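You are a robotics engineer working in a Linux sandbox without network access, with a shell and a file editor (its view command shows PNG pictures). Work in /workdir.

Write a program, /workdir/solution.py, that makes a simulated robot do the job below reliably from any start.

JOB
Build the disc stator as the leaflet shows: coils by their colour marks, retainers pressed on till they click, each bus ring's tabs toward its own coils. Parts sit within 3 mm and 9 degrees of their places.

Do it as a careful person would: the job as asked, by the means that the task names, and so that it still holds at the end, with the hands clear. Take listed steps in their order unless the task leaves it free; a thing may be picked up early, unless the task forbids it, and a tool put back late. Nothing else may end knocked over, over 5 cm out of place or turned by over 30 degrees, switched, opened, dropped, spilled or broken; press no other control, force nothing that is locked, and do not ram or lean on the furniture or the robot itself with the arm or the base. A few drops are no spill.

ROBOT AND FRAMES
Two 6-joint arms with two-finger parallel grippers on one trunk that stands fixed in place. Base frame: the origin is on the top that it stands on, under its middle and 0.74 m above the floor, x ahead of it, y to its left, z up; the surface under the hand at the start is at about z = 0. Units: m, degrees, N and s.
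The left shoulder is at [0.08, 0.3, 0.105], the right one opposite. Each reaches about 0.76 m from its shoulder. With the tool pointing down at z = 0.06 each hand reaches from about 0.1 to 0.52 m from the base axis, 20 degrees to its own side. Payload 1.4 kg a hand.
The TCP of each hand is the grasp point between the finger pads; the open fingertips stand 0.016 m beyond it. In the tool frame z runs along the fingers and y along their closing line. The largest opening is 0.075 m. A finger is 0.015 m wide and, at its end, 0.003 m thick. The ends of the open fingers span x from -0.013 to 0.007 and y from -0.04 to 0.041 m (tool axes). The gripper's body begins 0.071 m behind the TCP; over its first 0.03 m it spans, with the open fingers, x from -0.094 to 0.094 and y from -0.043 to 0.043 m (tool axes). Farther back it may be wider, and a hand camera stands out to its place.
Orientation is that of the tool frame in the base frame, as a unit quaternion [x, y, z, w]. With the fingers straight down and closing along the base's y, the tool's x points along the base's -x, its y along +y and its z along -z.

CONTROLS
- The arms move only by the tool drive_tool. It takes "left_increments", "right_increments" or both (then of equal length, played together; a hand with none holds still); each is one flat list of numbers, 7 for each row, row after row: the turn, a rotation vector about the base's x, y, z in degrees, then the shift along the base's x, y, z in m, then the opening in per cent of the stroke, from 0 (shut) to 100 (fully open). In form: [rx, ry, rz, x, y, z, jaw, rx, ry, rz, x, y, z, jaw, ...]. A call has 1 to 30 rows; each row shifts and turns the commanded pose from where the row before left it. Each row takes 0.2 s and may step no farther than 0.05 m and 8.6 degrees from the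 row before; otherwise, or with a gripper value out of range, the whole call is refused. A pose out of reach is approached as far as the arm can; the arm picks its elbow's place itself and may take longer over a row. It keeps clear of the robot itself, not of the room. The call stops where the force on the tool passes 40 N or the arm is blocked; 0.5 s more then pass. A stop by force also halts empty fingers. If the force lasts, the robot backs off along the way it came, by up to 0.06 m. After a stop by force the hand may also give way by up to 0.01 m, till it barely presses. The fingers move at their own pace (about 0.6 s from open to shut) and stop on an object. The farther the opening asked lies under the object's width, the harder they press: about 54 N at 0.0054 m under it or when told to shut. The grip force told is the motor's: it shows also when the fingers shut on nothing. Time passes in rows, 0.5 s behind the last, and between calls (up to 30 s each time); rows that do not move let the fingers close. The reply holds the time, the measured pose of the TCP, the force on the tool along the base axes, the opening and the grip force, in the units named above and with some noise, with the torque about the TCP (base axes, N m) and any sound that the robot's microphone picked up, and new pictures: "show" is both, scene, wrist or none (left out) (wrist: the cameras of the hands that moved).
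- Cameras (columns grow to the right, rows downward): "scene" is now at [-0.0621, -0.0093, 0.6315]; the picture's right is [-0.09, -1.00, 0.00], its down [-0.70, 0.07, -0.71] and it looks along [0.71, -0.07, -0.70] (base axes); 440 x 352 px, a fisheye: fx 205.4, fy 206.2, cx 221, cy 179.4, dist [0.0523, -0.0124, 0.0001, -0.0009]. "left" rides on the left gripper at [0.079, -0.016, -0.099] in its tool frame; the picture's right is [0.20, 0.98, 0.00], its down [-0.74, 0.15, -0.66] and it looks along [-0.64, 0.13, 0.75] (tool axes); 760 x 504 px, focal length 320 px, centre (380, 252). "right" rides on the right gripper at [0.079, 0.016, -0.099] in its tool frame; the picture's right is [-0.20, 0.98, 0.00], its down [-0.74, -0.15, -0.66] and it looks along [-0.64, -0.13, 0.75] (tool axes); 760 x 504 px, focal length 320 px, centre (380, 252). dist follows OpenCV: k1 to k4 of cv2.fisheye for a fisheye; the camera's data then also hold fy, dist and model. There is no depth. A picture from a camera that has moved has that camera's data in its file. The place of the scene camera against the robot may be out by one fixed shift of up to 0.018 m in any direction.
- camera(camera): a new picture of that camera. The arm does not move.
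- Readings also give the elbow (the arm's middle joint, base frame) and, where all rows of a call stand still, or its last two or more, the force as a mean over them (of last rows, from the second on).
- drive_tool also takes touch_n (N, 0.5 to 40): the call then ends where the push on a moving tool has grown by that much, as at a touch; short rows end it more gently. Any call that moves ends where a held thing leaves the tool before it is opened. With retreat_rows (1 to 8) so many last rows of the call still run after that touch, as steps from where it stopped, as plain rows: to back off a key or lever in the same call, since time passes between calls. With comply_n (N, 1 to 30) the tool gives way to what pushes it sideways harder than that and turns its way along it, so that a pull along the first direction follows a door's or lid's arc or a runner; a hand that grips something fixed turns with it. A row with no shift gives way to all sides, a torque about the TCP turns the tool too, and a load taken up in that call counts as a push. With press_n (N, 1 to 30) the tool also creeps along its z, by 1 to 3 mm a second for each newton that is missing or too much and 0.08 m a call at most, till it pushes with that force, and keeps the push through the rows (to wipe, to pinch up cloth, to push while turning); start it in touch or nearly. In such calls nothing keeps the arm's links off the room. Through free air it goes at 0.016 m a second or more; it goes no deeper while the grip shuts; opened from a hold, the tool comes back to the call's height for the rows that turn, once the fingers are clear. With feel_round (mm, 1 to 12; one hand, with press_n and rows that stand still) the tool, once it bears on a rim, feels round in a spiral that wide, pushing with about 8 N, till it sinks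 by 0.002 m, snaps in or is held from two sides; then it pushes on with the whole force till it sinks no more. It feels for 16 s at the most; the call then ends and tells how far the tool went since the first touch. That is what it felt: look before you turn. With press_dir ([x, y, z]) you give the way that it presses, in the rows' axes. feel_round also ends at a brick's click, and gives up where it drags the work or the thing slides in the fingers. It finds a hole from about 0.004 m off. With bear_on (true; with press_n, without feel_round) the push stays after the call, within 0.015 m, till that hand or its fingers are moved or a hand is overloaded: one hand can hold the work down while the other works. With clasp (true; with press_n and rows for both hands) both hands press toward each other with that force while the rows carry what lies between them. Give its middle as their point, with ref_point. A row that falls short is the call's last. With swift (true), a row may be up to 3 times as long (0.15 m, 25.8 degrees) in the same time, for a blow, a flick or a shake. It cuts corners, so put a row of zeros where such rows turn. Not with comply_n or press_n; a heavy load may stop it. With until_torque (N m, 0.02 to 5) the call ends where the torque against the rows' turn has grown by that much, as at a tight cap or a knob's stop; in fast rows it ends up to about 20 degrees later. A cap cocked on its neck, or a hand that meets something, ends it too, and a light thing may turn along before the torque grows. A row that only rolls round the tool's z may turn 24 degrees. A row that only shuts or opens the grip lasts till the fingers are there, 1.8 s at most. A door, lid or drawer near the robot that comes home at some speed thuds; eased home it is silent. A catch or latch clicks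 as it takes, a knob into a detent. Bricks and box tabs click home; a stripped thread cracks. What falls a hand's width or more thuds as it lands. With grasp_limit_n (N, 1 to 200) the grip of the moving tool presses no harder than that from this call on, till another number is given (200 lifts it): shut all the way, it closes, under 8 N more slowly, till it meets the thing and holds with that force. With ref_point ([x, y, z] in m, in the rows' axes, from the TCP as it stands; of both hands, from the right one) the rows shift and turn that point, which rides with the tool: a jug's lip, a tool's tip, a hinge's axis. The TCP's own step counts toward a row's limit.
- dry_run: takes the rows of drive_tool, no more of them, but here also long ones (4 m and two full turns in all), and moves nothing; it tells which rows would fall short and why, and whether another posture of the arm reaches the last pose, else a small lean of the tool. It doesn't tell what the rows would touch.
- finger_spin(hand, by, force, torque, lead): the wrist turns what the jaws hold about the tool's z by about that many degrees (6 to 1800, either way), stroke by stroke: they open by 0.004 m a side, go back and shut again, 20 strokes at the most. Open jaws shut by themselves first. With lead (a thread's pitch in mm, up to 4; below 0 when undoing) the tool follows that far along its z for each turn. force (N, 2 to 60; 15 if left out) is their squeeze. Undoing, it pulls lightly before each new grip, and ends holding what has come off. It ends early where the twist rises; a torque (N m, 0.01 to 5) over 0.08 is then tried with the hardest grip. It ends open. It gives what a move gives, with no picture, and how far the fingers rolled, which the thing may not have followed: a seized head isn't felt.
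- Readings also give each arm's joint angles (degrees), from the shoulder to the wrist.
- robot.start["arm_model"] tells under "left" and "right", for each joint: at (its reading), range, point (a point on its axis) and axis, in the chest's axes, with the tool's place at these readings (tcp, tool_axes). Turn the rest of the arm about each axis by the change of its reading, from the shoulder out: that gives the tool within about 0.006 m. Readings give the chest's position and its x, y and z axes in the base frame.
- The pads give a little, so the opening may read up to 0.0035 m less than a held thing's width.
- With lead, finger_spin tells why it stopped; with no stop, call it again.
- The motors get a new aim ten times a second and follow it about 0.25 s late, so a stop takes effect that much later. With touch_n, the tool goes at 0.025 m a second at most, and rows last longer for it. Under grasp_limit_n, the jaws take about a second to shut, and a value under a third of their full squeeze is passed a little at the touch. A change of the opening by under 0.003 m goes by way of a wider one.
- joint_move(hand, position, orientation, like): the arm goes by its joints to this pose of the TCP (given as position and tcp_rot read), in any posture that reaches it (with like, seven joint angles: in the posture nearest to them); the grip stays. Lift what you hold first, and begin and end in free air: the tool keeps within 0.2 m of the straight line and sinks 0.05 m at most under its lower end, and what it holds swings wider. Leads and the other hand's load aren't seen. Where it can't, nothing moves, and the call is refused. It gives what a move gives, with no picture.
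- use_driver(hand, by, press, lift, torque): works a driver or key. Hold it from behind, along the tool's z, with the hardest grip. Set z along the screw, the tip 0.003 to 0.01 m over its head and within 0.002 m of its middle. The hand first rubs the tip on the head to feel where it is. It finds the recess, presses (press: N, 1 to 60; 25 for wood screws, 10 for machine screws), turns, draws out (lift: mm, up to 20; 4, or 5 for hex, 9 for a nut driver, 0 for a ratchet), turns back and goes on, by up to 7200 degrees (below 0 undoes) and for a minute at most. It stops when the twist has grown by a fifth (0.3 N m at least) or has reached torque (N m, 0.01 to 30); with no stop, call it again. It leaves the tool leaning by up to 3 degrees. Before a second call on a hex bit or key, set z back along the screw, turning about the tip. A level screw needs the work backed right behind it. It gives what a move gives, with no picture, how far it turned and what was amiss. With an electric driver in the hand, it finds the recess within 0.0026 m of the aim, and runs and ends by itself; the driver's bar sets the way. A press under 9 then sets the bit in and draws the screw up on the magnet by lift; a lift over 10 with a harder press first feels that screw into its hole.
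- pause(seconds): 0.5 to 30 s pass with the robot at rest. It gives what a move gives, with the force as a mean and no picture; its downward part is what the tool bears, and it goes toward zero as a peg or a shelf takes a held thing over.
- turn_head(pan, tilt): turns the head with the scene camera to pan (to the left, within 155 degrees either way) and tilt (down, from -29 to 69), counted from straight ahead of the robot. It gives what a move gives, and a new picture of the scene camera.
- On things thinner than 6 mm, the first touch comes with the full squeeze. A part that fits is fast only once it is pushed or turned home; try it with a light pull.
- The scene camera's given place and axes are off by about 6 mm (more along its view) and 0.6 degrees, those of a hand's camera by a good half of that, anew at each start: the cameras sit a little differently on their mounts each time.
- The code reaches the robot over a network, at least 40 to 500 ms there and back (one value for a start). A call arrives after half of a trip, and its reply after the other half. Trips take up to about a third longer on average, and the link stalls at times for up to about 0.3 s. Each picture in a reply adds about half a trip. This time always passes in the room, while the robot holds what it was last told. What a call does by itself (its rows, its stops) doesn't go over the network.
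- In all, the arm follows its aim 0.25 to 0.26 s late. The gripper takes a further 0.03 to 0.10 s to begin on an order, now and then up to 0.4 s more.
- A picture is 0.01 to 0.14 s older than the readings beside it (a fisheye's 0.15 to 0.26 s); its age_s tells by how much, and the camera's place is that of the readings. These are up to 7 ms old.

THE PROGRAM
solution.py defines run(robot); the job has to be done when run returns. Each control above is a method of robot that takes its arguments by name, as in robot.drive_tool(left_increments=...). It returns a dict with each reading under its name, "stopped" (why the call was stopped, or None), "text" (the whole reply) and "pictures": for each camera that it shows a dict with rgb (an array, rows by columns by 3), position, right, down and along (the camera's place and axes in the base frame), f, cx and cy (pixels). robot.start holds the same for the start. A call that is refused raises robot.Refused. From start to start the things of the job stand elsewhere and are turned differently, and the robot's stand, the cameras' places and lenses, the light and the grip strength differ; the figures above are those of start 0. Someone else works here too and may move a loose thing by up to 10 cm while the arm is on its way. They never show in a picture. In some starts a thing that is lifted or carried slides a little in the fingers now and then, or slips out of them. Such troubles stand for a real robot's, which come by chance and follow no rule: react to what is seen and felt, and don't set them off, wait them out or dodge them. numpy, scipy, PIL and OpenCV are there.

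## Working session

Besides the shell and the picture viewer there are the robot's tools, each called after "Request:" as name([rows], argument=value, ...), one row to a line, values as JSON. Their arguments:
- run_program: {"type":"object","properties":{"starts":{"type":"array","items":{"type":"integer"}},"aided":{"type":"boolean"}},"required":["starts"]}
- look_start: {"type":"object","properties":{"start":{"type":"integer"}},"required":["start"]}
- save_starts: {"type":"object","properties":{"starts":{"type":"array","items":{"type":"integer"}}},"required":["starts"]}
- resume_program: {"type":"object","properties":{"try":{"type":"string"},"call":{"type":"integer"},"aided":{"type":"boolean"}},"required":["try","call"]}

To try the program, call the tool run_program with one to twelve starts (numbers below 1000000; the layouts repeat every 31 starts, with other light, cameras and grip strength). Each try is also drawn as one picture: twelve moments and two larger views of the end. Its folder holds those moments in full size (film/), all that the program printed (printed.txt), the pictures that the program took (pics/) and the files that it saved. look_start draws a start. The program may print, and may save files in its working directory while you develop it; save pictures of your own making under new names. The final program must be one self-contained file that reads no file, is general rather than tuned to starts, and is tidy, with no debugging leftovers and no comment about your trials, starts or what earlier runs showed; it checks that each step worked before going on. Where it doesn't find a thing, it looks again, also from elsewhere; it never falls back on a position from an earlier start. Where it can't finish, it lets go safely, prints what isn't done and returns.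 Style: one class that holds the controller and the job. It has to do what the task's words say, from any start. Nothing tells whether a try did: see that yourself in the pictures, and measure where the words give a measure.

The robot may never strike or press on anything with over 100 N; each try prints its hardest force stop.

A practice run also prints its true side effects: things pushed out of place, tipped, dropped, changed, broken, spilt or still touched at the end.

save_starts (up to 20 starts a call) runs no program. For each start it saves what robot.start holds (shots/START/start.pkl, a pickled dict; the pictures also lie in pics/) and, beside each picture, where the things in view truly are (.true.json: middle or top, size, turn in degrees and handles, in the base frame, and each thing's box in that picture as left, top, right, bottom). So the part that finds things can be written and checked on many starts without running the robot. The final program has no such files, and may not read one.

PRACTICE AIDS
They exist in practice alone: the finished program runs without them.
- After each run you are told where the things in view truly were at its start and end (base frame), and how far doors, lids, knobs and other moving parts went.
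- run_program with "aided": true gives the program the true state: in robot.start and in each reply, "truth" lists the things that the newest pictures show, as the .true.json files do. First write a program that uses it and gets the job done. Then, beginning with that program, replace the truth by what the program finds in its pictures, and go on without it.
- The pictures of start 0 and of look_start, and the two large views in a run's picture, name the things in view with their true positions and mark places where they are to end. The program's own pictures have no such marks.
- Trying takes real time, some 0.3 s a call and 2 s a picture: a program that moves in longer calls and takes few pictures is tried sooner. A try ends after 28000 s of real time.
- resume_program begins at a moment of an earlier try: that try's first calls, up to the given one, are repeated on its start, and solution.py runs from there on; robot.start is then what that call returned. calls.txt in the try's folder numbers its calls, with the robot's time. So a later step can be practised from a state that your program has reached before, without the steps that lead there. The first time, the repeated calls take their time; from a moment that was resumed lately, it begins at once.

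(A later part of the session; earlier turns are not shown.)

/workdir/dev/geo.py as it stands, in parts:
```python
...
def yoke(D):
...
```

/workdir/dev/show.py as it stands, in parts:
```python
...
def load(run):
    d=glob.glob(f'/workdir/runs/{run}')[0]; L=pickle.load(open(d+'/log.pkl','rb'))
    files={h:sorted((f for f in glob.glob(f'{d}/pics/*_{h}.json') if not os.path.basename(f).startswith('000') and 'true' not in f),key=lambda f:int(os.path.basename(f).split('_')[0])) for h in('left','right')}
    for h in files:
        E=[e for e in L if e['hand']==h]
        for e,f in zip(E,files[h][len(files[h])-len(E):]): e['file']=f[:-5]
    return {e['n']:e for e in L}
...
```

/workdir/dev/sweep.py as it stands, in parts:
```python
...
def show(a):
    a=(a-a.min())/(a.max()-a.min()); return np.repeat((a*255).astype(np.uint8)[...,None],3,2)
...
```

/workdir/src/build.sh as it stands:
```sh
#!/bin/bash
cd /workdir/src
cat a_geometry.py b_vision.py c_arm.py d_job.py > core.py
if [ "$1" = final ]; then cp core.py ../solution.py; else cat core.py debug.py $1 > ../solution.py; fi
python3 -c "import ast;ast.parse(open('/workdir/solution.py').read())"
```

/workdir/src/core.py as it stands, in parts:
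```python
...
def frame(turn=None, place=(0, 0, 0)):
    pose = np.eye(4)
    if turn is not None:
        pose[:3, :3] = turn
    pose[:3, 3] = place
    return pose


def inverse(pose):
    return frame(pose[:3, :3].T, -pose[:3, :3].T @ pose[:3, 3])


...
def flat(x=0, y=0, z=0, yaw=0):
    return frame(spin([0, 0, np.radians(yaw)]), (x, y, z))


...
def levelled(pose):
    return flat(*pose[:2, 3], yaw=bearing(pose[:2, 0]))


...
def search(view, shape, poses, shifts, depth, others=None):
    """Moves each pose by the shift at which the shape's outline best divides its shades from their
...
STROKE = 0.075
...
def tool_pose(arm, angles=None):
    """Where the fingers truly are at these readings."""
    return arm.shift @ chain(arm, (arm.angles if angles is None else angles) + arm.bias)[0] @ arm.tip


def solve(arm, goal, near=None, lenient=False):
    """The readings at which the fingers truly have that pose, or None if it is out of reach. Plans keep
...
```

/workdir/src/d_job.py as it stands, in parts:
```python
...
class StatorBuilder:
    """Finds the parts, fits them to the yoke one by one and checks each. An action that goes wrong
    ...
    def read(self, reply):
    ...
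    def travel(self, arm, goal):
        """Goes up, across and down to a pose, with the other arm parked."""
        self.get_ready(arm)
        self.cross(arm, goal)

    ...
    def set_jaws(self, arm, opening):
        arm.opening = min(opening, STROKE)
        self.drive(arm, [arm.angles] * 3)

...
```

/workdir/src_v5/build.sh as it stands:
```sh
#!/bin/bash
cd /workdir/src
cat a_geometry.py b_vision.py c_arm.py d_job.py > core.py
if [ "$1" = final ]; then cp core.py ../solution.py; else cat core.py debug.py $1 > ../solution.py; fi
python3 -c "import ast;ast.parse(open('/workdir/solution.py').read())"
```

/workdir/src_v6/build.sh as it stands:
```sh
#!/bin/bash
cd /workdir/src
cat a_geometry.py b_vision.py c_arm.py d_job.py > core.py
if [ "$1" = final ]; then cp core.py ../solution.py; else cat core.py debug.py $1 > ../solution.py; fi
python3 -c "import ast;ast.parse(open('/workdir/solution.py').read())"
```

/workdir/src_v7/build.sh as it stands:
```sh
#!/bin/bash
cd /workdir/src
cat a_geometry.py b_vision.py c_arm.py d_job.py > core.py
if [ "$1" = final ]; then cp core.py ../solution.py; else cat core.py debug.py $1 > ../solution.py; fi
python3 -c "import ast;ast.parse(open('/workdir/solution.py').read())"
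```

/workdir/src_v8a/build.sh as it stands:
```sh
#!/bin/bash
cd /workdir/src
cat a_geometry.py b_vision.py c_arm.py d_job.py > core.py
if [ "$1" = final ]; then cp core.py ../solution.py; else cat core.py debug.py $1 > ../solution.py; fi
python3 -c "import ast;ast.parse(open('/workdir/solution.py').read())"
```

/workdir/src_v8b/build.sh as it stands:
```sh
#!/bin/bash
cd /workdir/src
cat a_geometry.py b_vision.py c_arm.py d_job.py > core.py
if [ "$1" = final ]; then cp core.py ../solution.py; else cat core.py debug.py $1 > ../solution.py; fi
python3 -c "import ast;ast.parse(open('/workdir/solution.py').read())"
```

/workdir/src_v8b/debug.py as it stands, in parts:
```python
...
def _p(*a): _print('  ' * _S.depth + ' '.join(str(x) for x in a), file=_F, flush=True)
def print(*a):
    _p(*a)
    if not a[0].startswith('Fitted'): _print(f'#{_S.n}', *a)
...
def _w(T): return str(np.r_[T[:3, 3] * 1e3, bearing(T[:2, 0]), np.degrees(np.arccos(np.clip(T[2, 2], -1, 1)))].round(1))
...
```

View /workdir/view/a.png

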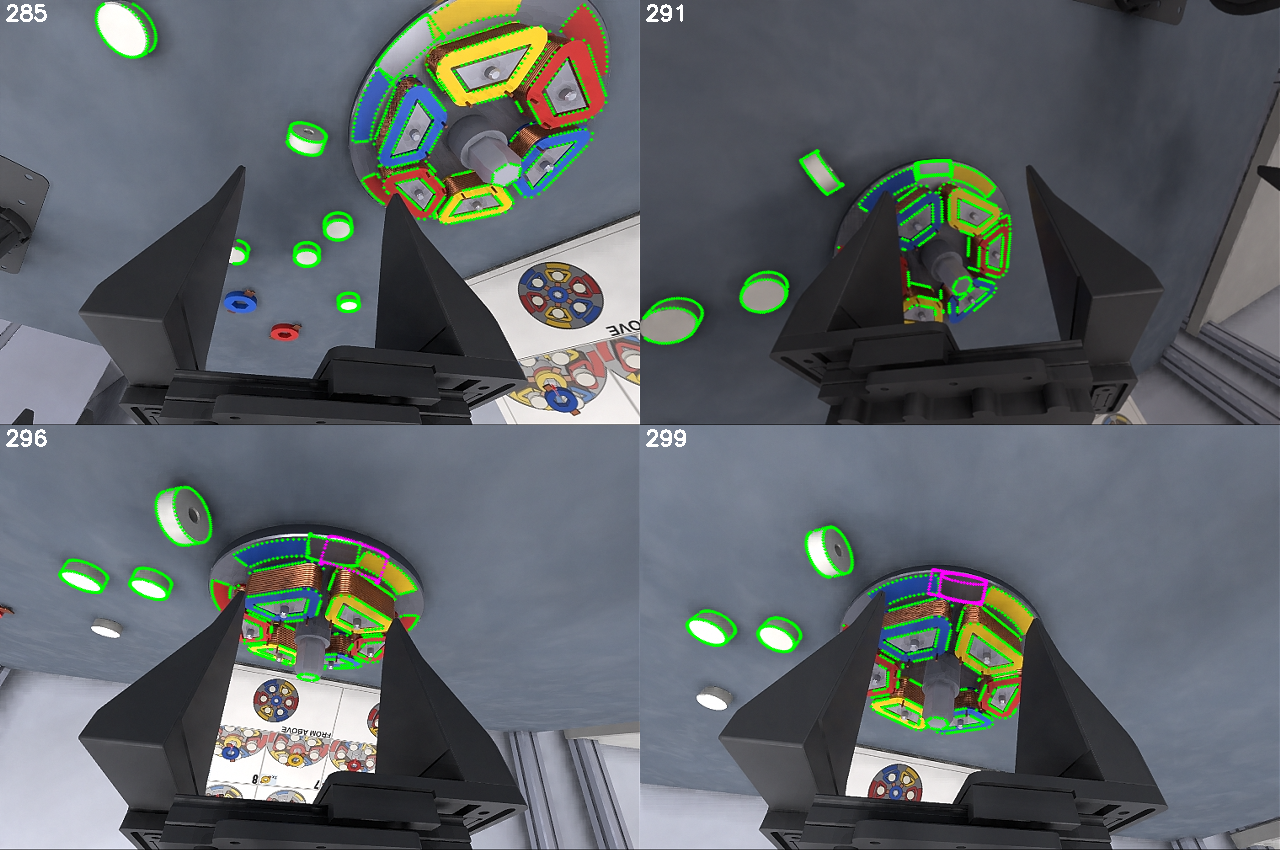

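```bash
cd /workdir; cat > dev/t_false.py <<'E'
import sys; A=sys.argv[1:]; sys.argv=['x']
exec(open('/workdir/dev/show.py').read().split("if __name__")[0])
import re
for d in sorted(glob.glob('/workdir/runs/0[1-4][0-9]_start*')):
    if not os.path.exists(d+'/dbg.txt') or not os.path.exists(d+'/log.pkl') or int(d[14:17])<22: continue
    T=open(d+'/dbg.txt').read().split('\n')
    try: L={e['n']:e for e in pickle.load(open(d+'/log.pkl','rb'))}
    except Exception as e: continue
    for i,l in enumerate(T):
        m=re.search(r'#(\d+) notice',l)
        if not m or int(m[1]) not in L: continue
        e=L[int(m[1])]
        if e.get('yoke') is None: continue
        for name,nums in re.findall(r'\+([a-z ]+)\[(.*?)\]',l):
            if name.startswith('unknown'): continue
            v=np.array(nums.split(),float)
            r=np.hypot(*(v[:2]-e['yoke'][:2,3]*1e3))
            if r>102: continue
            c=[(s,cn) for a,p,q,s,cn in e['log'] if a==name and np.linalg.norm(q[:3,3]*1e3-v[:3])<1]
            if not c: continue
            real=False
            for k in range(i+1,min(i+40,len(T))):
                mm=re.search(r'refind \[(.*?)\]',T[k])
                if mm and np.linalg.norm(np.array(mm[1].split(),float)[:2]-v[:2])<12 and k+1<len(T) and ' held ' in T[k+1]: real=True
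            print(d[14:],m[1],name,'r %.0f z %.0f tilt %.0f'%(r,v[2],v[4]),'share %.2f n %d'%max(c),'REAL' if real else '?')
E
python3 dev/t_false.py > /tmp/false.txt; wc -l /tmp/false.txt; grep retainer /tmp/false.txt | sort -k11,11n | awk '{print}' | cut -c1-100 | head -120; echo; grep -v retainer /tmp/false.txt | awk '{print $(NF-3),$NF}' | sort -n | tr '\n' ';'
```

```text
25 /tmp/false.txt
041_start13 861 retainer r 98 z 61 tilt 64 share 0.62 n 66 ?
037_start2 285 retainer r 78 z 33 tilt 86 share 0.63 n 49 ?
041_start13 1609 retainer r 77 z 37 tilt 84 share 0.63 n 49 ?
028_start23 83 retainer r 100 z 36 tilt 52 share 0.64 n 50 ?
037_start2 373 retainer r 86 z 32 tilt 90 share 0.64 n 69 ?
038_start7 621 retainer r 91 z 20 tilt 51 share 0.64 n 51 ?
043_start149 296 retainer r 93 z 23 tilt 47 share 0.64 n 49 ?
043_start149 291 retainer r 86 z 21 tilt 74 share 0.65 n 51 ?
029_start5 570 retainer r 76 z 35 tilt 82 share 0.66 n 51 ?
041_start13 1609 retainer r 77 z 28 tilt 79 share 0.67 n 50 ?
041_start13 1023 retainer r 76 z 30 tilt 80 share 0.68 n 51 ?
041_start13 1222 retainer r 84 z 40 tilt 87 share 0.68 n 73 ?
041_start13 1634 retainer r 77 z 28 tilt 80 share 0.68 n 50 ?
043_start149 285 retainer r 94 z 62 tilt 66 share 0.68 n 52 ?
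026_start3 132 retainer r 73 z 25 tilt 69 share 0.69 n 59 ?
041_start13 1036 retainer r 76 z 29 tilt 80 share 0.69 n 52 ?
041_start13 1040 retainer r 83 z 18 tilt 87 share 0.69 n 67 ?
041_start13 796 retainer r 75 z 28 tilt 80 share 0.69 n 54 ?
028_start26 95 retainer r 75 z 35 tilt 68 share 0.70 n 75 ?
041_start13 1214 retainer r 77 z 27 tilt 79 share 0.70 n 51 ?
041_start13 1637 retainer r 83 z 22 tilt 92 share 0.70 n 56 ?
041_start13 1225 retainer r 85 z 32 tilt 107 share 0.73 n 56 ?
023_start25 267 retainer r 75 z 26 tilt 73 share 0.74 n 50 ?

0.99 REAL;1.00 REAL;
```

```bash
cd /workdir; python3 - <<'E'
import re,glob,numpy as np
S={}
for f in sorted(glob.glob('/workdir/runs/0[34][0-9]_start*/dbg.txt')):
    name=None
    for l in open(f):
        m=re.search(r'choose (left|right) (.*?) \[',l)
        if m: name=m[2].split()[-1]
        m=re.search(r'CHECK (\S+) (\S+) (\d+)',l)
        if m and m[1]!='inf': S.setdefault(name,[]).append(float(m[2]))
for k,v in S.items(): print(k,len(v),np.percentile(v,[1,5,10,25,50,75]))
E
grep -l "thud" runs/0*/dbg.txt | wc -l; cat src/exp_g.py src/exp_h.py | head -60; grep -h -E "exp_[a-j]|_corner|_tumble|_drop" -l runs/0*_start*/solution.py | cut -c6-8 | uniq | tr '\n' ' '
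```

```text
coil 588 [0.74 0.75 0.76 0.8  0.86 0.95]
retainer 1160 [0.76   0.8295 0.86   0.92   0.96   0.98  ]
ring 281 [0.78 0.81 0.84 0.87 0.89 0.93]
21

def run(robot):
    import pickle
    job = StatorBuilder(robot); job.prepare(); job.loose = []; out = []
    for arm in job.arms: job.park(arm)
    cases = [(RINGS[2], x, y, 122) for x, y in ((0.111, -0.173), (0.132, -0.093), (0.181, -0.312), (0.12, -0.2), (0.16, -0.24), (0.08, -0.12), (0.06, -0.17))]
    cases += [(RETAINER, x, y, 0) for x, y in ((0.1, -0.03), (0.1, -0.15))]
    cases += [(COILS[0], x, y, yaw) for x, y in ((0.12, 0.18), (0.17, 0.27)) for yaw in (0, 60, 120)]
    for shape, x, y, yaw in cases:
        pose = flat(x, y, shape.half, yaw)
        for arm, pitch, (k, way) in product(job.arms, PITCHES, enumerate(shape.grips)):
            if abs(way.axis[2]) > 0.6: continue
            tool = pose @ grip_pose(pose, way, pitch)
            cost = stroke_strain(arm, tool, HOVER, [way.width + PLAY], job.obstacles(pose), 0.008)
            if np.isinf(cost): continue
            postures = paced(arm, route(arm, solve(arm, tool, None, True)), 0.04)
            postures = postures[::-(len(postures) // ROWS + 1)][::-1]
            text = robot.dry_run(**batches(arm, postures)[0])['text']
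            out.append((shape.name, x, y, yaw, arm.name, pitch, k, cost + abs(pitch) / 6 + way.cost, tool, postures, text))
    pickle.dump(out, open('holds.pkl', 'wb'))

def run(robot):
    import pickle, time
    job = StatorBuilder(robot); out = []
    for arm in job.arms: job.park(arm)
    rng = np.random.default_rng(int(abs(job.arms[0].angles[1]) * 1e6))
    while len(out) < 1300:
        k = rng.integers(2); arm, other = job.arms[k], job.arms[1 - k]
        which = rng.choice(['own', 'own', 'other', 'column'])
        centre = dict(own=arm.base, other=other.base, column=flat())[which]
        b = rng.uniform(-120, 120)
        tilt = rng.choice([0, rng.uniform(0, 60), rng.uniform(30, 60)])
        tool = flat(yaw=b + rng.uniform(-70, 70)) @ nudge([0, 0, 0, 0, np.radians(tilt), 0]) @ pointing(rng.uniform(-180, 180))
        opening = rng.choice([0, 0.045, 0.075])
        z = rng.choice([0.003, 0.003, 0.04, 0.09])
        poses = [centre @ flat(yaw=b) @ flat(r, z=z) @ flat(yaw=-b) @ tool @ flat(z=-0.016) for r in np.arange(0.2, 0.02, -0.008)]
        if headroom(poses[0], opening) < -0.012: continue
        q = solve(arm, poses[0])
        if q is None: continue
        qs = [q]
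        for p in poses[1:]:
            q = solve(arm, p, qs[-1], True)
            if q is None: break
            qs.append(q)
        if len(qs) < 10: continue
        lead = paced(arm, route(arm, qs[0]), 0.04)
        lead = lead[::-(len(lead) // 7 + 1)][::-1]
        postures = np.vstack([lead, qs[1:]])[:30]
        arm.opening = opening
        text = robot.dry_run(**batches(arm, postures)[0])['text']
        out.append(dict(arm=arm.name, which=which, b=b, tilt=tilt, opening=opening, z=z, lead=len(lead), postures=postures, text=text, other=other.angles))
    pickle.dump(out, open('probe.pkl', 'wb'))
026 028 029 035 037 038 039 040 041 
```

```bash
cd /workdir; cat src/exp_f.py src/exp_j.py; sed -n 283,296p src/a_geometry.py
```

```text
_prepare = StatorBuilder.prepare
def _tumble(self):
    _prepare(self)
    rng = np.random.default_rng(int(abs(self.yoke[0, 3]) * 1e6))
    spots = []
    for shape in (RETAINER, RETAINER, RETAINER, COILS[0], COILS[1], COILS[2]):
        try:
            opts = []
            for part, arm, way, p0 in product(self.spare(shape), self.arms, shape.grips[:2] if shape is not RETAINER else shape.grips, (43, -43, 34, -30)):
                if apart(part.pose, arm.base) > 0.45 or any(apart(part.pose, s) < 0.05 for s in spots) or part.pose[2, 2] < 0.9: continue
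                pose = self.grounded(shape, part.pose); tool = grip_pose(pose, way, p0)
                c = stroke_strain(arm, pose @ tool, HOVER, [way.width + PLAY], self.obstacles(pose, part), 0.008)
                if c > 4: continue
                for p1 in (75, 65, 55, 45):
                    drop = flat(*pose[:2, 3], 0.075) @ pointing(bearing(np.cross((pose @ tool)[:3, 1], UP)), -np.sign(p0) * p1)
                    if strain(arm, drop, [STROKE], self.obstacles(pose, part), 0.008) < 6:
                        opts.append((c / 4 - (abs(p0) + p1) / 10 + rng.uniform(0, 1), arm, part, Record(tool=tool, width=way.width, direct=True), drop, p0, p1)); break
            if not opts: _p('no option', shape.name); continue
            _, arm, part, hold, drop, p0, p1 = min(opts, key=lambda o: o[0])
            place = levelled(part.pose); self.missed = []
            self.pick(arm, part, hold)
            self.move(arm, raised(tool_pose(arm), 0.03)); self.move(arm, drop, pace=0.03)
            arm.held = None; self.set_jaws(arm, STROKE)
            spots.append(place); _p('DROP', shape.name, _w(place), p0, p1)
            for turn in (0, 70, -70):
                self.look_at(place, turn, shape)
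            spots += [p.pose for p in self.spare(shape) if p.pose[2, 2] < 0.9]
        except RuntimeError as e:
            _p('ERR', e)
            for arm in self.arms:
                if arm.held: arm.held = None; self.set_jaws(arm, STROKE)
    _p('TUMBLED', *['\n    ' + p.shape.name + _w(p.pose) for p in self.loose])
StatorBuilder.prepare = _tumble

def run(robot):
    job = StatorBuilder(_Robot(robot))
    for arm in job.arms: job.park(arm)
    rng = np.random.default_rng(int(abs(job.arms[0].angles[1]) * 1e6))
    job.yoke, job.leaflet = flat(0.32, 0.1, yaw=-90), flat(0.55, 0.1)
    _S.quiet = 1
    for n in range(60):
        k = rng.integers(3); centre = [job.arms[0].base, job.arms[1].base, flat()][k]
        r, b = rng.uniform(0.06, 0.15), rng.uniform(-100, 100)
        shape = [COILS[0], RETAINER, RINGS[0], RINGS[0]][rng.integers(4)]
        pose = standing(shape, centre @ flat(yaw=b) @ flat(r, yaw=rng.uniform(0, 360)))
        part = Record(shape=shape, pose=pose, view=None); job.loose = [part]; job.seat_costs = {}
        for arm in job.arms: arm.bias = np.radians(rng.normal(size=6) * [.6, .6, 1, 2.5, 2, 2])
        n0 = _S.n; t = _tm.process_time()
        c = job.choose_part(shape); d = job.choose_drag(part)
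        _p('RESULT', ['left', 'right', 'column'][k], shape.name.replace(' ', '_'), '%.0f %.0f' % (r * 1e3, b), 'hold', c and c[0].name + '%.0f' % c[2].cost, 'drag', d and d[0].name + '%.0f' % np.degrees(np.arcsin(-d[2][2, 0])), _S.n - n0, '%.1f' % (_tm.process_time() - t))
def retainer_shape():
    """The hole for the pin is in its underside."""
    rim = polygon(13.82, 72)
    rows = np.vstack([edges(lifted(rim, 5.82), 1, WHITE, sharp=0.65, side=-1, face=1),
                      edges(lifted(rim, -5.82), 1, WHITE, sharp=0.65, side=1, face=1),
                      edges(lifted(polygon(13.9, 48), 5.2), 1, WHITE, sharp=0, side=1, face=1),
                      flanks(polygon(14, 24), (1, 2.5, 4), WHITE, 0.65)])
    around = lifted(polygon(1, 12), 0) / MM
    ways = [way for axis in around[:6] for way in grips(axis, 28, 1.9)]
    rests = [rest(UP, 0, 30)] + [rest(up, 1, 4) for up in around] + [rest(-UP, 2, 0)]
    return part_shape('retainer', WHITE, [rows, moved(FLIP, rows)], [lifted(polygon(13.9, 24), -5.9, 5.9)],
                      lifted([(0, 0), *polygon(7, 8)], -6), grips=ways, rests=rests, entry=PIN_TOP * MM, repeat=15)
```

```bash
cd /workdir; cat > src/exp_k.py <<'E'

_insert = StatorBuilder.insert
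def _dropper(self, arm, seat, target):
    if not hasattr(self, '_rng'):
        self._rng = np.random.default_rng(int(abs(self.yoke[0, 3]) * 1e6))
        r = self._rng
        self._drops = {int(r.choice([12, 11, 10])), 9, 7, int(r.choice([5, 4])), int(r.choice([3, 2, 1]))}
    n = len(self.seats)
    if n in self._drops:
        self._drops.discard(n)
        shape = arm.held.shape
        for _ in range(20):
            spot = flat(yaw=self._rng.uniform(0, 360)) @ flat(0.085 * self._rng.uniform() ** 0.5)
            pose = frame(target[:3, :3], (*spot[:2, 3], 0.095))
            goal = levelled(self.yoke) @ pose @ inverse(arm.held.pose)
            if solve(arm, goal) is not None: break
        self.travel(arm, goal)
        _p('DROP', shape.name, _w(pose))
        self.lost, arm.held = tool_pose(arm), None
        self.set_jaws(arm, STROKE)
        raise RuntimeError('FIXTURE dropped it')
    return _insert(self, arm, seat, target)
StatorBuilder.insert = _dropper
E
cd src; ./build.sh exp_k.py
```

```text
(no output)
```

Request:
run_program(starts=[2,3,4,5,6,7,8,9], aided=true)

```text
start 2: the program ran to its end; ended at 1248 s after 816 calls; force stops 0; side effects: none; picture: runs/044_start2/film.png
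truly, at the start (base frame, m): red coil middle [0.209, 0.225, 0.016], turned 170.0 degrees; yellow coil middle [0.176, 0.377, 0.016], turned 111.0 degrees; blue coil middle [0.446, 0.257, 0.016], turned -175.0 degrees; red coil middle [0.37, 0.395, 0.016], turned 55.0 degrees; yellow coil middle [0.42, 0.476, 0.016], turned 112.0 degrees; red bus ring middle [0.368, -0.269, 0.004], turned 150.0 degrees; yellow bus ring middle [0.286, -0.351, 0.004], turned 84.0 degrees; blue bus ring middle [0.13, -0.204, 0.004], turned 60.0 degrees; coil retainer middle [0.199, -0.105, 0.006], turned -12.0 degrees; coil retainer middle [0.19, -0.02, 0.006], turned 30.0 degrees; coil retainer middle [0.313, -0.062, 0.006], turned 171.0 degrees; coil retainer middle [0.224, -0.232, 0.006], turned -108.0 degrees; coil retainer middle [0.32, -0.119, 0.006], turned -33.0 degrees; coil retainer middle [0.375, -0.187, 0.006], turned 155.0 degrees; stator yoke middle [0.32, 0.08, 0.034], turned -90.0 degrees; leaflet middle [0.634, 0.094, 0.133], turned -83.0 degrees
truly, at the end (base frame, m): red coil middle [0.32, 0.132, 0.026], turned 90.0 degrees; yellow coil middle [0.364, 0.055, 0.026], turned -30.0 degrees; blue coil middle [0.365, 0.106, 0.026], turned 30.0 degrees; blue coil middle [0.275, 0.054, 0.026], turned -151.0 degrees; red coil middle [0.32, 0.029, 0.026], turned -90.0 degrees; yellow coil middle [0.276, 0.106, 0.026], turned 150.0 degrees; red bus ring middle [0.32, 0.08, 0.041], turned -90.0 degrees; yellow bus ring middle [0.32, 0.08, 0.049], turned -30.0 degrees; blue bus ring middle [0.32, 0.08, 0.057], turned -150.0 degrees; coil retainer middle [0.32, 0.029, 0.04], turned 49.0 degrees; coil retainer middle [0.364, 0.054, 0.04], turned -75.0 degrees; coil retainer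 middle [0.364, 0.105, 0.04], turned 96.0 degrees; coil retainer middle [0.276, 0.054, 0.04], turned -178.0 degrees; coil retainer middle [0.32, 0.131, 0.04], turned 132.0 degrees; coil retainer middle [0.276, 0.105, 0.04], turned 34.0 degrees; stator yoke middle [0.32, 0.08, 0.034], turned -90.0 degrees
#162 Planning afresh for a yellow coil: it is no longer as it lay.
#219 Planning afresh for a blue coil: FIXTURE dropped it.
#229 Planning afresh for a blue coil: it is no longer as it lay.
#233 Planning afresh for a blue coil: it is no longer as it lay.
#292 Planning afresh for a blue coil: it is no longer as it lay.
#353 Planning afresh for a retainer: FIXTURE dropped it.
#432 Planning afresh for a retainer: FIXTURE dropped it.
#522 Planning afresh for a retainer: FIXTURE dropped it.
#789 Planning afresh for a blue bus ring: FIXTURE dropped it.
#816 The stator is built.
#816 cpu 129 real 1223

start 3: the program ran to its end; ended at 1366 s after 636 calls; force stops 0; side effects: none; picture: runs/044_start3/film.png
truly, at the start (base frame, m): red coil middle [0.313, 0.279, 0.016], turned 73.0 degrees; yellow coil middle [0.324, 0.415, 0.016], turned -52.0 degrees; blue coil middle [0.469, 0.191, 0.016], turned 92.0 degrees; red coil middle [0.446, 0.397, 0.016], turned 50.0 degrees; yellow coil middle [0.507, 0.471, 0.016], turned -116.0 degrees; red bus ring middle [0.394, -0.226, 0.004], turned -136.0 degrees; yellow bus ring middle [0.263, -0.39, 0.004], turned -26.0 degrees; blue bus ring middle [0.175, -0.23, 0.004], turned 97.0 degrees; coil retainer middle [0.18, -0.025, 0.006], turned 5.0 degrees; coil retainer middle [0.208, -0.14, 0.006], turned 127.0 degrees; coil retainer middle [0.249, -0.013, 0.006], turned -167.0 degrees; coil retainer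 middle [0.34, -0.07, 0.006], turned -123.0 degrees; coil retainer middle [0.396, -0.048, 0.006], turned 176.0 degrees; coil retainer middle [0.367, -0.152, 0.006], turned 95.0 degrees; stator yoke middle [0.32, 0.13, 0.034], turned -90.0 degrees; leaflet middle [0.645, 0.195, 0.133], turned -89.0 degrees
truly, at the end (base frame, m): red coil middle [0.32, 0.181, 0.026], turned 90.0 degrees; yellow coil middle [0.276, 0.155, 0.026], turned 150.0 degrees; blue coil middle [0.276, 0.104, 0.026], turned -150.0 degrees; blue coil middle [0.364, 0.155, 0.026], turned 30.0 degrees; red coil middle [0.32, 0.079, 0.026], turned -90.0 degrees; yellow coil middle [0.364, 0.105, 0.026], turned -30.0 degrees; red bus ring middle [0.394, -0.226, 0.004], turned -136.0 degrees; yellow bus ring middle [0.263, -0.39, 0.004], turned -26.0 degrees; blue bus ring middle [0.175, -0.23, 0.004], turned 97.0 degrees; coil retainer middle [0.337, 0.144, 0.024], turned -34.0 degrees; coil retainer middle [0.276, 0.156, 0.04], turned 55.0 degrees; coil retainer middle [0.311, 0.158, 0.042], turned -91.0 degrees; coil retainer middle [0.276, 0.105, 0.04], turned 161.0 degrees; coil retainer middle [0.364, 0.105, 0.04], turned -66.0 degrees; coil retainer middle [0.32, 0.079, 0.04], turned 95.0 degrees; stator yoke middle [0.32, 0.13, 0.034], turned -90.0 degrees
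 lies.
#507 Planning afresh for a retainer: no hand gets at it where it lies.
#510 Planning afresh for a retainer: no hand gets at it where it lies.
#513 Planning afresh for a retainer: no hand gets at it where it lies.
#516 Planning afresh for a retainer: no hand gets at it where it lies.
#522 Planning afresh for a retainer: it is no longer as it lay.
#525 Planning afresh for a retainer: no hand gets at it where it lies.
#528 Planning afresh for a retainer: no hand gets at it where it lies.
#531 Planning afresh for a retainer: no hand gets at it where it lies.
#534 Planning afresh for a retainer: no hand gets at it where it lies.
#538 Planning afresh for a retainer: it is no longer as it lay.
#542 Planning afresh for a retainer: no hand gets at it where it lies.
#545 Planning afresh for a retainer: no hand gets at it where it lies.
#548 Planning afresh for a retainer: no hand gets at it where it lies.
#551 Planning afresh for a retainer: no hand gets at it where it lies.
#554 Planning afresh for a retainer: no hand gets at it where it lies.
#557 Planning afresh for a retainer: no hand gets at it where it lies.
#560 Planning afresh for a retainer: no hand gets at it where it lies.
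#563 Planning afresh for a retainer: no hand gets at it where it lies.
#566 Planning afresh for a retainer: no hand gets at it where it lies.
#575 Planning afresh for a retainer: it is no longer as it lay.
#581 Planning afresh for a retainer: it is no longer as it lay.
#584 Planning afresh for a retainer: it is no longer as it lay.
#587 Planning afresh for a retainer: no hand gets at it where it lies.
#590 Planning afresh for a retainer: no hand gets at it where it lies.
#593 Planning afresh for a retainer: no hand gets at it where it lies.
#596 Planning afresh for a retainer: no hand gets at it where it lies.
#599 Planning afresh for a retainer: no hand gets at it where it lies.
#605 Planning afresh for a retainer: it is no longer as it lay.
#619 Planning afresh for a retainer: FIXTURE dropped it.
#622 Planning afresh for a retainer: no hand gets at it where it lies.
#625 Planning afresh for a retainer: no hand gets at it where it lies.
#628 Planning afresh for a retainer: no hand gets at it where it lies.
#631 Planning afresh for a retainer: no hand gets at it where it lies.
#635 Planning afresh for a retainer: it is no longer as it lay.
#635 Stopped: a retainer could not be fitted.
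#636 Not fitted: retainer, red bus ring, yellow bus ring, blue bus ring.
#636 cpu 204 real 1251

start 4: the program ran to its end; ended at 1240 s after 740 calls; force stops 0; side effects: none; picture: runs/044_start4/film.png
truly, at the start (base frame, m): red coil middle [0.312, 0.271, 0.016], turned -98.0 degrees; yellow coil middle [0.326, 0.358, 0.016], turned 45.0 degrees; blue coil middle [0.183, 0.565, 0.016], turned -128.0 degrees; blue coil middle [0.465, 0.27, 0.016], turned 9.0 degrees; red coil middle [0.445, 0.437, 0.016], turned -65.0 degrees; yellow coil middle [0.526, 0.404, 0.016], turned -103.0 degrees; red bus ring middle [0.356, -0.221, 0.004], turned 133.0 degrees; yellow bus ring middle [0.34, -0.345, 0.004], turned -22.0 degrees; blue bus ring middle [0.24, -0.258, 0.004], turned 145.0 degrees; coil retainer middle [0.151, 0.086, 0.006], turned -115.0 degrees; coil retainer middle [0.168, -0.072, 0.006], turned 144.0 degrees; coil retainer middle [0.402, -0.126, 0.006], turned -139.0 degrees; coil retainer middle [0.349, -0.144, 0.006], turned -175.0 degrees; coil retainer middle [0.469, 0.027, 0.006], turned -106.0 degrees; coil retainer middle [0.491, -0.172, 0.006], turned -170.0 degrees; stator yoke middle [0.32, 0.08, 0.034], turned -90.0 degrees
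truly, at the end (base frame, m): red coil middle [0.32, 0.029, 0.026], turned -90.0 degrees; yellow coil middle [0.277, 0.106, 0.026], turned 150.0 degrees; blue coil middle [0.365, 0.105, 0.026], turned 30.0 degrees; blue coil middle [0.276, 0.054, 0.026], turned -150.0 degrees; red coil middle [0.321, 0.131, 0.026], turned 90.0 degrees; yellow coil middle [0.364, 0.054, 0.026], turned -30.0 degrees; red bus ring middle [0.356, -0.221, 0.004], turned 133.0 degrees; yellow bus ring middle [0.34, -0.345, 0.004], turned -22.0 degrees; blue bus ring middle [0.24, -0.258, 0.004], turned 145.0 degrees; coil retainer middle [0.31, 0.058, 0.024], turned 163.0 degrees; coil retainer middle [0.32, 0.131, 0.04], turned -113.0 degrees; coil retainer middle [0.32, 0.029, 0.04], turned -35.0 degrees; coil retainer middle [0.276, 0.054, 0.04], turned -85.0 degrees; coil retainer middle [0.276, 0.105, 0.04], turned -46.0 degrees; coil retainer middle [0.364, 0.054, 0.04], turned -123.0 degrees; stator yoke middle [0.32, 0.08, 0.034], turned -90.0 degrees
at it where it lies.
#602 Planning afresh for a retainer: no hand gets at it where it lies.
#608 Planning afresh for a retainer: it is no longer as it lay.
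#611 Planning afresh for a retainer: no hand gets at it where it lies.
#614 Planning afresh for a retainer: no hand gets at it where it lies.
#619 Planning afresh for a retainer: it is no longer as it lay.
#623 Planning afresh for a retainer: no hand gets at it where it lies.
#633 Planning afresh for a retainer: it is no longer as it lay.
#637 Planning afresh for a retainer: no hand gets at it where it lies.
#640 Planning afresh for a retainer: no hand gets at it where it lies.
#643 Planning afresh for a retainer: no hand gets at it where it lies.
#650 Planning afresh for a retainer: it is no longer as it lay.
#654 Planning afresh for a retainer: no hand gets at it where it lies.
#657 Planning afresh for a retainer: no hand gets at it where it lies.
#663 Planning afresh for a retainer: it is no longer as it lay.
#667 Planning afresh for a retainer: no hand gets at it where it lies.
#673 Planning afresh for a retainer: it is no longer as it lay.
#676 Planning afresh for a retainer: no hand gets at it where it lies.
#679 Planning afresh for a retainer: no hand gets at it where it lies.
#684 Planning afresh for a retainer: it is no longer as it lay.
#688 Planning afresh for a retainer: no hand gets at it where it lies.
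#694 Planning afresh for a retainer: it is no longer as it lay.
#697 Planning afresh for a retainer: no hand gets at it where it lies.
#700 Planning afresh for a retainer: no hand gets at it where it lies.
#705 Planning afresh for a retainer: it is no longer as it lay.
#709 Planning afresh for a retainer: no hand gets at it where it lies.
#712 Planning afresh for a retainer: no hand gets at it where it lies.
#715 Planning afresh for a retainer: no hand gets at it where it lies.
#718 Planning afresh for a retainer: it is no longer as it lay.
#721 Planning afresh for a retainer: no hand gets at it where it lies.
#724 Planning afresh for a retainer: no hand gets at it where it lies.
#727 Planning afresh for a retainer: no hand gets at it where it lies.
#732 Planning afresh for a retainer: it is no longer as it lay.
#736 Planning afresh for a retainer: no hand gets at it where it lies.
#739 Planning afresh for a retainer: no hand gets at it where it lies.
#739 Stopped: a retainer could not be fitted.
#740 Not fitted: retainer, red bus ring, yellow bus ring, blue bus ring.
#740 cpu 191 real 1211

start 5: the program ran to its end; ended at 1602 s after 1044 calls; force stops 0; side effects: none; picture: runs/044_start5/film.png
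truly, at the start (base frame, m): red coil middle [0.287, 0.267, 0.016], turned 101.0 degrees; yellow coil middle [0.165, 0.292, 0.016], turned -55.0 degrees; blue coil middle [0.4, 0.26, 0.016], turned 68.0 degrees; red coil middle [0.483, 0.348, 0.016], turned -85.0 degrees; yellow coil middle [0.42, 0.479, 0.016], turned 3.0 degrees; red bus ring middle [0.418, -0.234, 0.004], turned -8.0 degrees; yellow bus ring middle [0.374, -0.352, 0.004], turned 46.0 degrees; blue bus ring middle [0.197, -0.261, 0.004], turned -12.0 degrees; coil retainer middle [0.222, -0.133, 0.006], turned -179.0 degrees; coil retainer middle [0.164, -0.069, 0.006], turned -150.0 degrees; coil retainer middle [0.372, -0.077, 0.006], turned -155.0 degrees; coil retainer middle [0.327, -0.225, 0.006], turned -116.0 degrees; coil retainer middle [0.446, 0.044, 0.006], turned -85.0 degrees; coil retainer middle [0.502, -0.108, 0.006], turned -122.0 degrees; stator yoke middle [0.32, 0.08, 0.034], turned -90.0 degrees; leaflet middle [0.642, 0.182, 0.133], turned -94.0 degrees
truly, at the end (base frame, m): red coil middle [0.32, 0.131, 0.026], turned 90.0 degrees; yellow coil middle [0.365, 0.054, 0.026], turned -30.0 degrees; blue coil middle [0.365, 0.105, 0.026], turned 30.0 degrees; blue coil middle [0.276, 0.055, 0.026], turned -150.0 degrees; red coil middle [0.319, 0.029, 0.026], turned -90.0 degrees; yellow coil middle [0.275, 0.106, 0.026], turned 150.0 degrees; red bus ring middle [0.32, 0.08, 0.041], turned 90.0 degrees; blue bus ring middle [0.32, 0.08, 0.057], turned 31.0 degrees; coil retainer middle [0.32, 0.131, 0.04], turned 95.0 degrees; coil retainer middle [0.276, 0.106, 0.04], turned -146.0 degrees; coil retainer middle [0.364, 0.055, 0.04], turned 115.0 degrees; coil retainer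 middle [0.276, 0.055, 0.04], turned 0.0 degrees; coil retainer middle [0.32, 0.029, 0.04], turned -54.0 degrees; coil retainer middle [0.364, 0.106, 0.04], turned 55.0 degrees; stator yoke middle [0.32, 0.08, 0.034], turned -90.0 degrees
#214 Planning afresh for a blue coil: FIXTURE dropped it.
#268 Planning afresh for a blue coil: it is no longer as it lay.
#279 Planning afresh for a blue coil: it is no longer as it lay.
#288 Planning afresh for a blue coil: it is no longer as it lay.
#297 Planning afresh for a blue coil: it is no longer as it lay.
#306 Planning afresh for a blue coil: it is no longer as it lay.
#317 Planning afresh for a blue coil: it is no longer as it lay.
#333 Planning afresh for a blue coil: it slipped out of the fingers.
#373 Planning afresh for a retainer: FIXTURE dropped it.
#400 Planning afresh for a retainer: it is no longer as it lay.
#422 Planning afresh for a retainer: the fingers did not close on it.
#429 Planning afresh for a retainer: it is no longer as it lay.
#450 Planning afresh for a retainer: it is no longer as it lay.
#531 Planning afresh for a retainer: it is no longer as it lay.
#746 Planning afresh for a retainer: FIXTURE dropped it.
#850 Planning afresh for a retainer: there is no room for the fingers.
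#865 Planning afresh for a retainer: FIXTURE dropped it.
#952 Planning afresh for a red bus ring: FIXTURE dropped it.
#1018 Planning afresh for a blue bus ring: it slipped out of the fingers.
#1044 The stator is built.
#1044 cpu 220 real 1521

start 6: the program ran to its end; ended at 1335 s after 845 calls; force stops 0; side effects: none; picture: runs/044_start6/film.png
truly, at the start (base frame, m): red coil middle [0.289, 0.229, 0.016], turned -42.0 degrees; yellow coil middle [0.194, 0.348, 0.016], turned 104.0 degrees; blue coil middle [0.347, 0.316, 0.016], turned -142.0 degrees; red coil middle [0.529, 0.35, 0.016], turned 92.0 degrees; yellow coil middle [0.366, 0.42, 0.016], turned -141.0 degrees; red bus ring middle [0.319, -0.209, 0.004], turned -126.0 degrees; yellow bus ring middle [0.251, -0.352, 0.004], turned 6.0 degrees; blue bus ring middle [0.096, -0.084, 0.004], turned -155.0 degrees; coil retainer middle [0.134, 0.004, 0.006], turned -104.0 degrees; coil retainer middle [0.171, -0.101, 0.006], turned -173.0 degrees; coil retainer middle [0.244, -0.047, 0.006], turned -72.0 degrees; coil retainer middle [0.306, -0.135, 0.006], turned -62.0 degrees; coil retainer middle [0.398, 0.031, 0.006], turned -67.0 degrees; coil retainer middle [0.306, -0.058, 0.006], turned 57.0 degrees; stator yoke middle [0.27, 0.08, 0.034], turned -90.0 degrees; leaflet middle [0.592, 0.008, 0.133], turned -93.0 degrees
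truly, at the end (base frame, m): red coil middle [0.269, 0.029, 0.026], turned -90.0 degrees; yellow coil middle [0.315, 0.055, 0.026], turned -31.0 degrees; blue coil middle [0.315, 0.106, 0.026], turned 30.0 degrees; blue coil middle [0.226, 0.054, 0.026], turned -150.0 degrees; red coil middle [0.27, 0.131, 0.026], turned 90.0 degrees; yellow coil middle [0.226, 0.106, 0.026], turned 150.0 degrees; red bus ring middle [0.297, 0.069, 0.046], turned -115.0 degrees; yellow bus ring middle [0.251, -0.352, 0.004], turned 6.0 degrees; blue bus ring middle [0.096, -0.084, 0.004], turned -155.0 degrees; coil retainer middle [0.314, 0.054, 0.04], turned 169.0 degrees; coil retainer middle [0.314, 0.105, 0.04], turned -116.0 degrees; coil retainer middle [0.226, 0.054, 0.04], turned -126.0 degrees; coil retainer middle [0.25, 0.099, 0.024], turned -113.0 degrees; coil retainer middle [0.27, 0.131, 0.04], turned 173.0 degrees; coil retainer middle [0.27, 0.029, 0.04], turned -64.0 degrees; stator yoke middle [0.27, 0.08, 0.034], turned -90.0 degrees
ing: no hand gets at it where it lies.
#754 Planning afresh for a red bus ring: no hand gets at it where it lies.
#757 Planning afresh for a red bus ring: no hand gets at it where it lies.
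#760 Planning afresh for a red bus ring: no hand gets at it where it lies.
#763 Planning afresh for a red bus ring: no hand gets at it where it lies.
#766 Planning afresh for a red bus ring: no hand gets at it where it lies.
#769 Planning afresh for a red bus ring: no hand gets at it where it lies.
#772 Planning afresh for a red bus ring: no hand gets at it where it lies.
#775 Planning afresh for a red bus ring: no hand gets at it where it lies.
#778 Planning afresh for a red bus ring: no hand gets at it where it lies.
#781 Planning afresh for a red bus ring: no hand gets at it where it lies.
#784 Planning afresh for a red bus ring: no hand gets at it where it lies.
#787 Planning afresh for a red bus ring: no hand gets at it where it lies.
#790 Planning afresh for a red bus ring: no hand gets at it where it lies.
#793 Planning afresh for a red bus ring: no hand gets at it where it lies.
#796 Planning afresh for a red bus ring: no hand gets at it where it lies.
#799 Planning afresh for a red bus ring: no hand gets at it where it lies.
#802 Planning afresh for a red bus ring: no hand gets at it where it lies.
#805 Planning afresh for a red bus ring: no hand gets at it where it lies.
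#808 Planning afresh for a red bus ring: no hand gets at it where it lies.
#811 Planning afresh for a red bus ring: no hand gets at it where it lies.
#814 Planning afresh for a red bus ring: no hand gets at it where it lies.
#817 Planning afresh for a red bus ring: no hand gets at it where it lies.
#820 Planning afresh for a red bus ring: no hand gets at it where it lies.
#823 Planning afresh for a red bus ring: no hand gets at it where it lies.
#826 Planning afresh for a red bus ring: no hand gets at it where it lies.
#829 Planning afresh for a red bus ring: no hand gets at it where it lies.
#832 Planning afresh for a red bus ring: no hand gets at it where it lies.
#835 Planning afresh for a red bus ring: no hand gets at it where it lies.
#838 Planning afresh for a red bus ring: no hand gets at it where it lies.
#841 Planning afresh for a red bus ring: no hand gets at it where it lies.
#844 Planning afresh for a red bus ring: no hand gets at it where it lies.
#844 Stopped: a red bus ring could not be fitted.
#845 Not fitted: red bus ring, yellow bus ring, blue bus ring.
#845 cpu 150 real 1294

start 7: the program ran to its end; ended at 1280 s after 853 calls; force stops 0; side effects: none; picture: runs/044_start7/film.png
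truly, at the start (base frame, m): red coil middle [0.362, 0.365, 0.016], turned 157.0 degrees; yellow coil middle [0.197, 0.341, 0.016], turned -24.0 degrees; blue coil middle [0.229, 0.555, 0.016], turned -32.0 degrees; blue coil middle [0.455, 0.373, 0.016], turned -41.0 degrees; yellow coil middle [0.312, 0.448, 0.016], turned -98.0 degrees; red bus ring middle [0.401, -0.163, 0.004], turned -64.0 degrees; yellow bus ring middle [0.457, -0.3, 0.004], turned -162.0 degrees; blue bus ring middle [0.111, -0.173, 0.004], turned -58.0 degrees; coil retainer middle [0.22, 0.033, 0.006], turned 116.0 degrees; coil retainer middle [0.166, -0.088, 0.006], turned -97.0 degrees; coil retainer middle [0.441, 0.061, 0.006], turned 175.0 degrees; coil retainer middle [0.296, -0.013, 0.006], turned 147.0 degrees; coil retainer middle [0.348, 0.034, 0.006], turned -169.0 degrees; coil retainer middle [0.387, -0.079, 0.006], turned -122.0 degrees; stator yoke middle [0.32, 0.18, 0.034], turned -90.0 degrees; leaflet middle [0.641, 0.168, 0.133], turned -90.0 degrees
truly, at the end (base frame, m): red coil middle [0.321, 0.231, 0.026], turned 90.0 degrees; yellow coil middle [0.276, 0.205, 0.026], turned 150.0 degrees; blue coil middle [0.276, 0.154, 0.026], turned -150.0 degrees; blue coil middle [0.364, 0.205, 0.026], turned 30.0 degrees; red coil middle [0.321, 0.129, 0.026], turned -90.0 degrees; yellow coil middle [0.364, 0.155, 0.026], turned -30.0 degrees; red bus ring middle [0.32, 0.18, 0.041], turned 90.0 degrees; yellow bus ring middle [0.32, 0.18, 0.049], turned 150.0 degrees; blue bus ring middle [0.32, 0.18, 0.057], turned -150.0 degrees; coil retainer middle [0.333, 0.163, 0.024], turned -145.0 degrees; coil retainer middle [0.364, 0.155, 0.04], turned -66.0 degrees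; coil retainer middle [0.276, 0.155, 0.04], turned 127.0 degrees; coil retainer middle [0.364, 0.206, 0.04], turned -9.0 degrees; coil retainer middle [0.276, 0.206, 0.04], turned -110.0 degrees; coil retainer middle [0.32, 0.129, 0.04], turned 90.0 degrees; stator yoke middle [0.32, 0.18, 0.034], turned -90.0 degrees
#139 Planning afresh for a yellow coil: FIXTURE dropped it.
#310 Planning afresh for a retainer: FIXTURE dropped it.
#394 Planning afresh for a retainer: FIXTURE dropped it.
#494 Planning afresh for a retainer: it is no longer as it lay.
#560 Planning afresh for a retainer: FIXTURE dropped it.
#650 Planning afresh for a retainer: no hand gets at it where it lies.
#653 Planning afresh for a retainer: no hand gets at it where it lies.
#656 Planning afresh for a retainer: no hand gets at it where it lies.
#659 Planning afresh for a retainer: no hand gets at it where it lies.
#829 Planning afresh for a blue bus ring: FIXTURE dropped it.
#853 The stator is built.
#853 cpu 141 real 1265

start 8: the program ran to its end; ended at 2030 s after 815 calls; force stops 0; side effects: none; picture: runs/044_start8/film.png
truly, at the start (base frame, m): red coil middle [0.237, 0.219, 0.016], turned -15.0 degrees; yellow coil middle [0.304, 0.252, 0.016], turned -5.0 degrees; blue coil middle [0.215, 0.296, 0.016], turned 176.0 degrees; blue coil middle [0.42, 0.231, 0.016], turned 135.0 degrees; red coil middle [0.38, 0.371, 0.016], turned -167.0 degrees; yellow coil middle [0.48, 0.507, 0.016], turned -162.0 degrees; red bus ring middle [0.463, -0.217, 0.004], turned 112.0 degrees; yellow bus ring middle [0.371, -0.386, 0.004], turned 10.0 degrees; blue bus ring middle [0.25, -0.25, 0.004], turned 49.0 degrees; coil retainer middle [0.254, -0.088, 0.006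], turned 159.0 degrees; coil retainer middle [0.222, -0.151, 0.006], turned -87.0 degrees; coil retainer middle [0.311, -0.052, 0.006], turned -61.0 degrees; coil retainer middle [0.309, -0.175, 0.006], turned -161.0 degrees; coil retainer middle [0.464, 0.087, 0.006], turned -96.0 degrees; coil retainer middle [0.444, -0.062, 0.006], turned -110.0 degrees; stator yoke middle [0.32, 0.08, 0.034], turned -90.0 degrees
truly, at the end (base frame, m): red coil middle [0.321, 0.131, 0.026], turned 91.0 degrees; yellow coil middle [0.276, 0.106, 0.026], turned 150.0 degrees; blue coil middle [0.299, 0.461, 0.016], turned 34.0 degrees; blue coil middle [0.313, 0.566, 0.012], turned -147.0 degrees; red coil middle [0.321, 0.029, 0.026], turned -90.0 degrees; yellow coil middle [0.364, 0.054, 0.026], turned -29.0 degrees; red bus ring middle [0.463, -0.217, 0.004], turned 112.0 degrees; yellow bus ring middle [0.371, -0.386, 0.004], turned 10.0 degrees; blue bus ring middle [0.25, -0.25, 0.004], turned 49.0 degrees; coil retainer middle [0.254, -0.088, 0.006], turned 159.0 degrees; coil retainer middle [0.222, -0.151, 0.006], turned -87.0 degrees; coil retainer middle [0.311, -0.052, 0.006], turned -61.0 degrees; coil retainer middle [0.309, -0.175, 0.006], turned -161.0 degrees; stator yoke middle [0.32, 0.08, 0.034], turned -90.0 degrees
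 longer as it lay.
#189 Planning afresh for a blue coil: it is no longer as it lay.
#199 Planning afresh for a blue coil: it is no longer as it lay.
#202 Planning afresh for a blue coil: it is no longer as it lay.
#226 Planning afresh for a blue coil: it is no longer as it lay.
#242 Planning afresh for a blue coil: it is no longer as it lay.
#257 Planning afresh for a blue coil: it is no longer as it lay.
#268 Planning afresh for a blue coil: it is no longer as it lay.
#285 Planning afresh for a blue coil: it is no longer as it lay.
#310 Planning afresh for a blue coil: the fingers do not get around it.
#427 Planning afresh for a blue coil: it is no longer as it lay.
#448 Planning afresh for a blue coil: the fingers do not get around it.
#456 Planning afresh for a blue coil: it is no longer as it lay.
#464 Planning afresh for a blue coil: it is no longer as it lay.
#474 Planning afresh for a blue coil: it is no longer as it lay.
#495 Planning afresh for a blue coil: the fingers do not get around it.
#513 Planning afresh for a blue coil: the fingers do not get around it.
#519 Planning afresh for a blue coil: it is no longer as it lay.
#539 Planning afresh for a blue coil: the fingers do not get around it.
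#544 Planning afresh for a blue coil: it is no longer as it lay.
#552 Planning afresh for a blue coil: it is no longer as it lay.
#564 Planning afresh for a blue coil: it is no longer as it lay.
#584 Planning afresh for a blue coil: the fingers do not get around it.
#590 Planning afresh for a blue coil: it is no longer as it lay.
#610 Planning afresh for a blue coil: the fingers do not get around it.
#616 Planning afresh for a blue coil: there is no room for the fingers.
#626 Planning afresh for a blue coil: it is no longer as it lay.
#633 Planning afresh for a blue coil: it is no longer as it lay.
#640 Planning afresh for a blue coil: it is no longer as it lay.
#648 Planning afresh for a blue coil: it is no longer as it lay.
#655 Planning afresh for a blue coil: it is no longer as it lay.
#661 Planning afresh for a blue coil: it is no longer as it lay.
#679 Planning afresh for a blue coil: it is no longer as it lay.
#724 Planning afresh for a blue coil: it is no longer as it lay.
#792 Planning afresh for a blue coil: it is no longer as it lay.
#814 Stopped: a blue coil could not be fitted.
#815 Not fitted: blue coil, blue coil, retainer, retainer, retainer, retainer, retainer, retainer, red bus ring, yellow bus ring, blue bus ring.
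#815 cpu 863 real 2692

start 9: the program ran to its end; ended at 1266 s after 761 calls; force stops 0; side effects: none; picture: runs/044_start9/film.png
truly, at the start (base frame, m): red coil middle [0.286, 0.25, 0.016], turned 31.0 degrees; yellow coil middle [0.185, 0.368, 0.016], turned -7.0 degrees; blue coil middle [0.317, 0.385, 0.016], turned 39.0 degrees; blue coil middle [0.418, 0.262, 0.016], turned 161.0 degrees; red coil middle [0.396, 0.349, 0.016], turned 45.0 degrees; yellow coil middle [0.388, 0.427, 0.016], turned -11.0 degrees; red bus ring middle [0.477, -0.233, 0.004], turned 154.0 degrees; yellow bus ring middle [0.175, -0.307, 0.004], turned -136.0 degrees; blue bus ring middle [0.278, -0.228, 0.004], turned -170.0 degrees; coil retainer middle [0.229, -0.053, 0.006], turned 141.0 degrees; coil retainer middle [0.117, -0.076, 0.006], turned -40.0 degrees; coil retainer middle [0.382, -0.099, 0.006], turned -178.0 degrees; coil retainer middle [0.324, -0.133, 0.006], turned 175.0 degrees; coil retainer middle [0.432, -0.069, 0.006], turned 81.0 degrees; coil retainer middle [0.428, -0.125, 0.006], turned -179.0 degrees; stator yoke middle [0.32, 0.08, 0.034], turned -90.0 degrees
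truly, at the end (base frame, m): red coil middle [0.321, 0.029, 0.026], turned -90.0 degrees; yellow coil middle [0.276, 0.105, 0.026], turned 150.0 degrees; blue coil middle [0.276, 0.054, 0.026], turned -150.0 degrees; blue coil middle [0.365, 0.105, 0.026], turned 30.0 degrees; red coil middle [0.32, 0.131, 0.026], turned 90.0 degrees; yellow coil middle [0.364, 0.055, 0.026], turned -30.0 degrees; red bus ring middle [0.32, 0.08, 0.041], turned -90.0 degrees; yellow bus ring middle [0.32, 0.08, 0.049], turned 151.0 degrees; blue bus ring middle [0.32, 0.08, 0.057], turned -150.0 degrees; coil retainer middle [0.276, 0.105, 0.04], turned 140.0 degrees; coil retainer middle [0.364, 0.105, 0.04], turned 107.0 degrees; coil retainer middle [0.32, 0.131, 0.04], turned -46.0 degrees; coil retainer middle [0.276, 0.054, 0.04], turned -94.0 degrees; coil retainer middle [0.32, 0.029, 0.04], turned -110.0 degrees; coil retainer middle [0.364, 0.054, 0.04], turned -147.0 degrees; stator yoke middle [0.32, 0.08, 0.034], turned -90.0 degrees
#76 Planning afresh for a red coil: it is no longer as it lay.
#193 Planning afresh for a blue coil: FIXTURE dropped it.
#231 Planning afresh for a blue coil: it slipped out of the fingers.
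#248 Planning afresh for a blue coil: it slipped out of the fingers.
#307 Planning afresh for a blue coil: it slipped out of the fingers.
#345 Planning afresh for a retainer: FIXTURE dropped it.
#422 Planning afresh for a retainer: FIXTURE dropped it.
#518 Planning afresh for a retainer: FIXTURE dropped it.
#582 Planning afresh for a retainer: it is no longer as it lay.
#604 Planning afresh for a retainer: it slipped out of the fingers.
#734 Planning afresh for a blue bus ring: FIXTURE dropped it.
#761 The stator is built.
#761 cpu 116 real 1162
```

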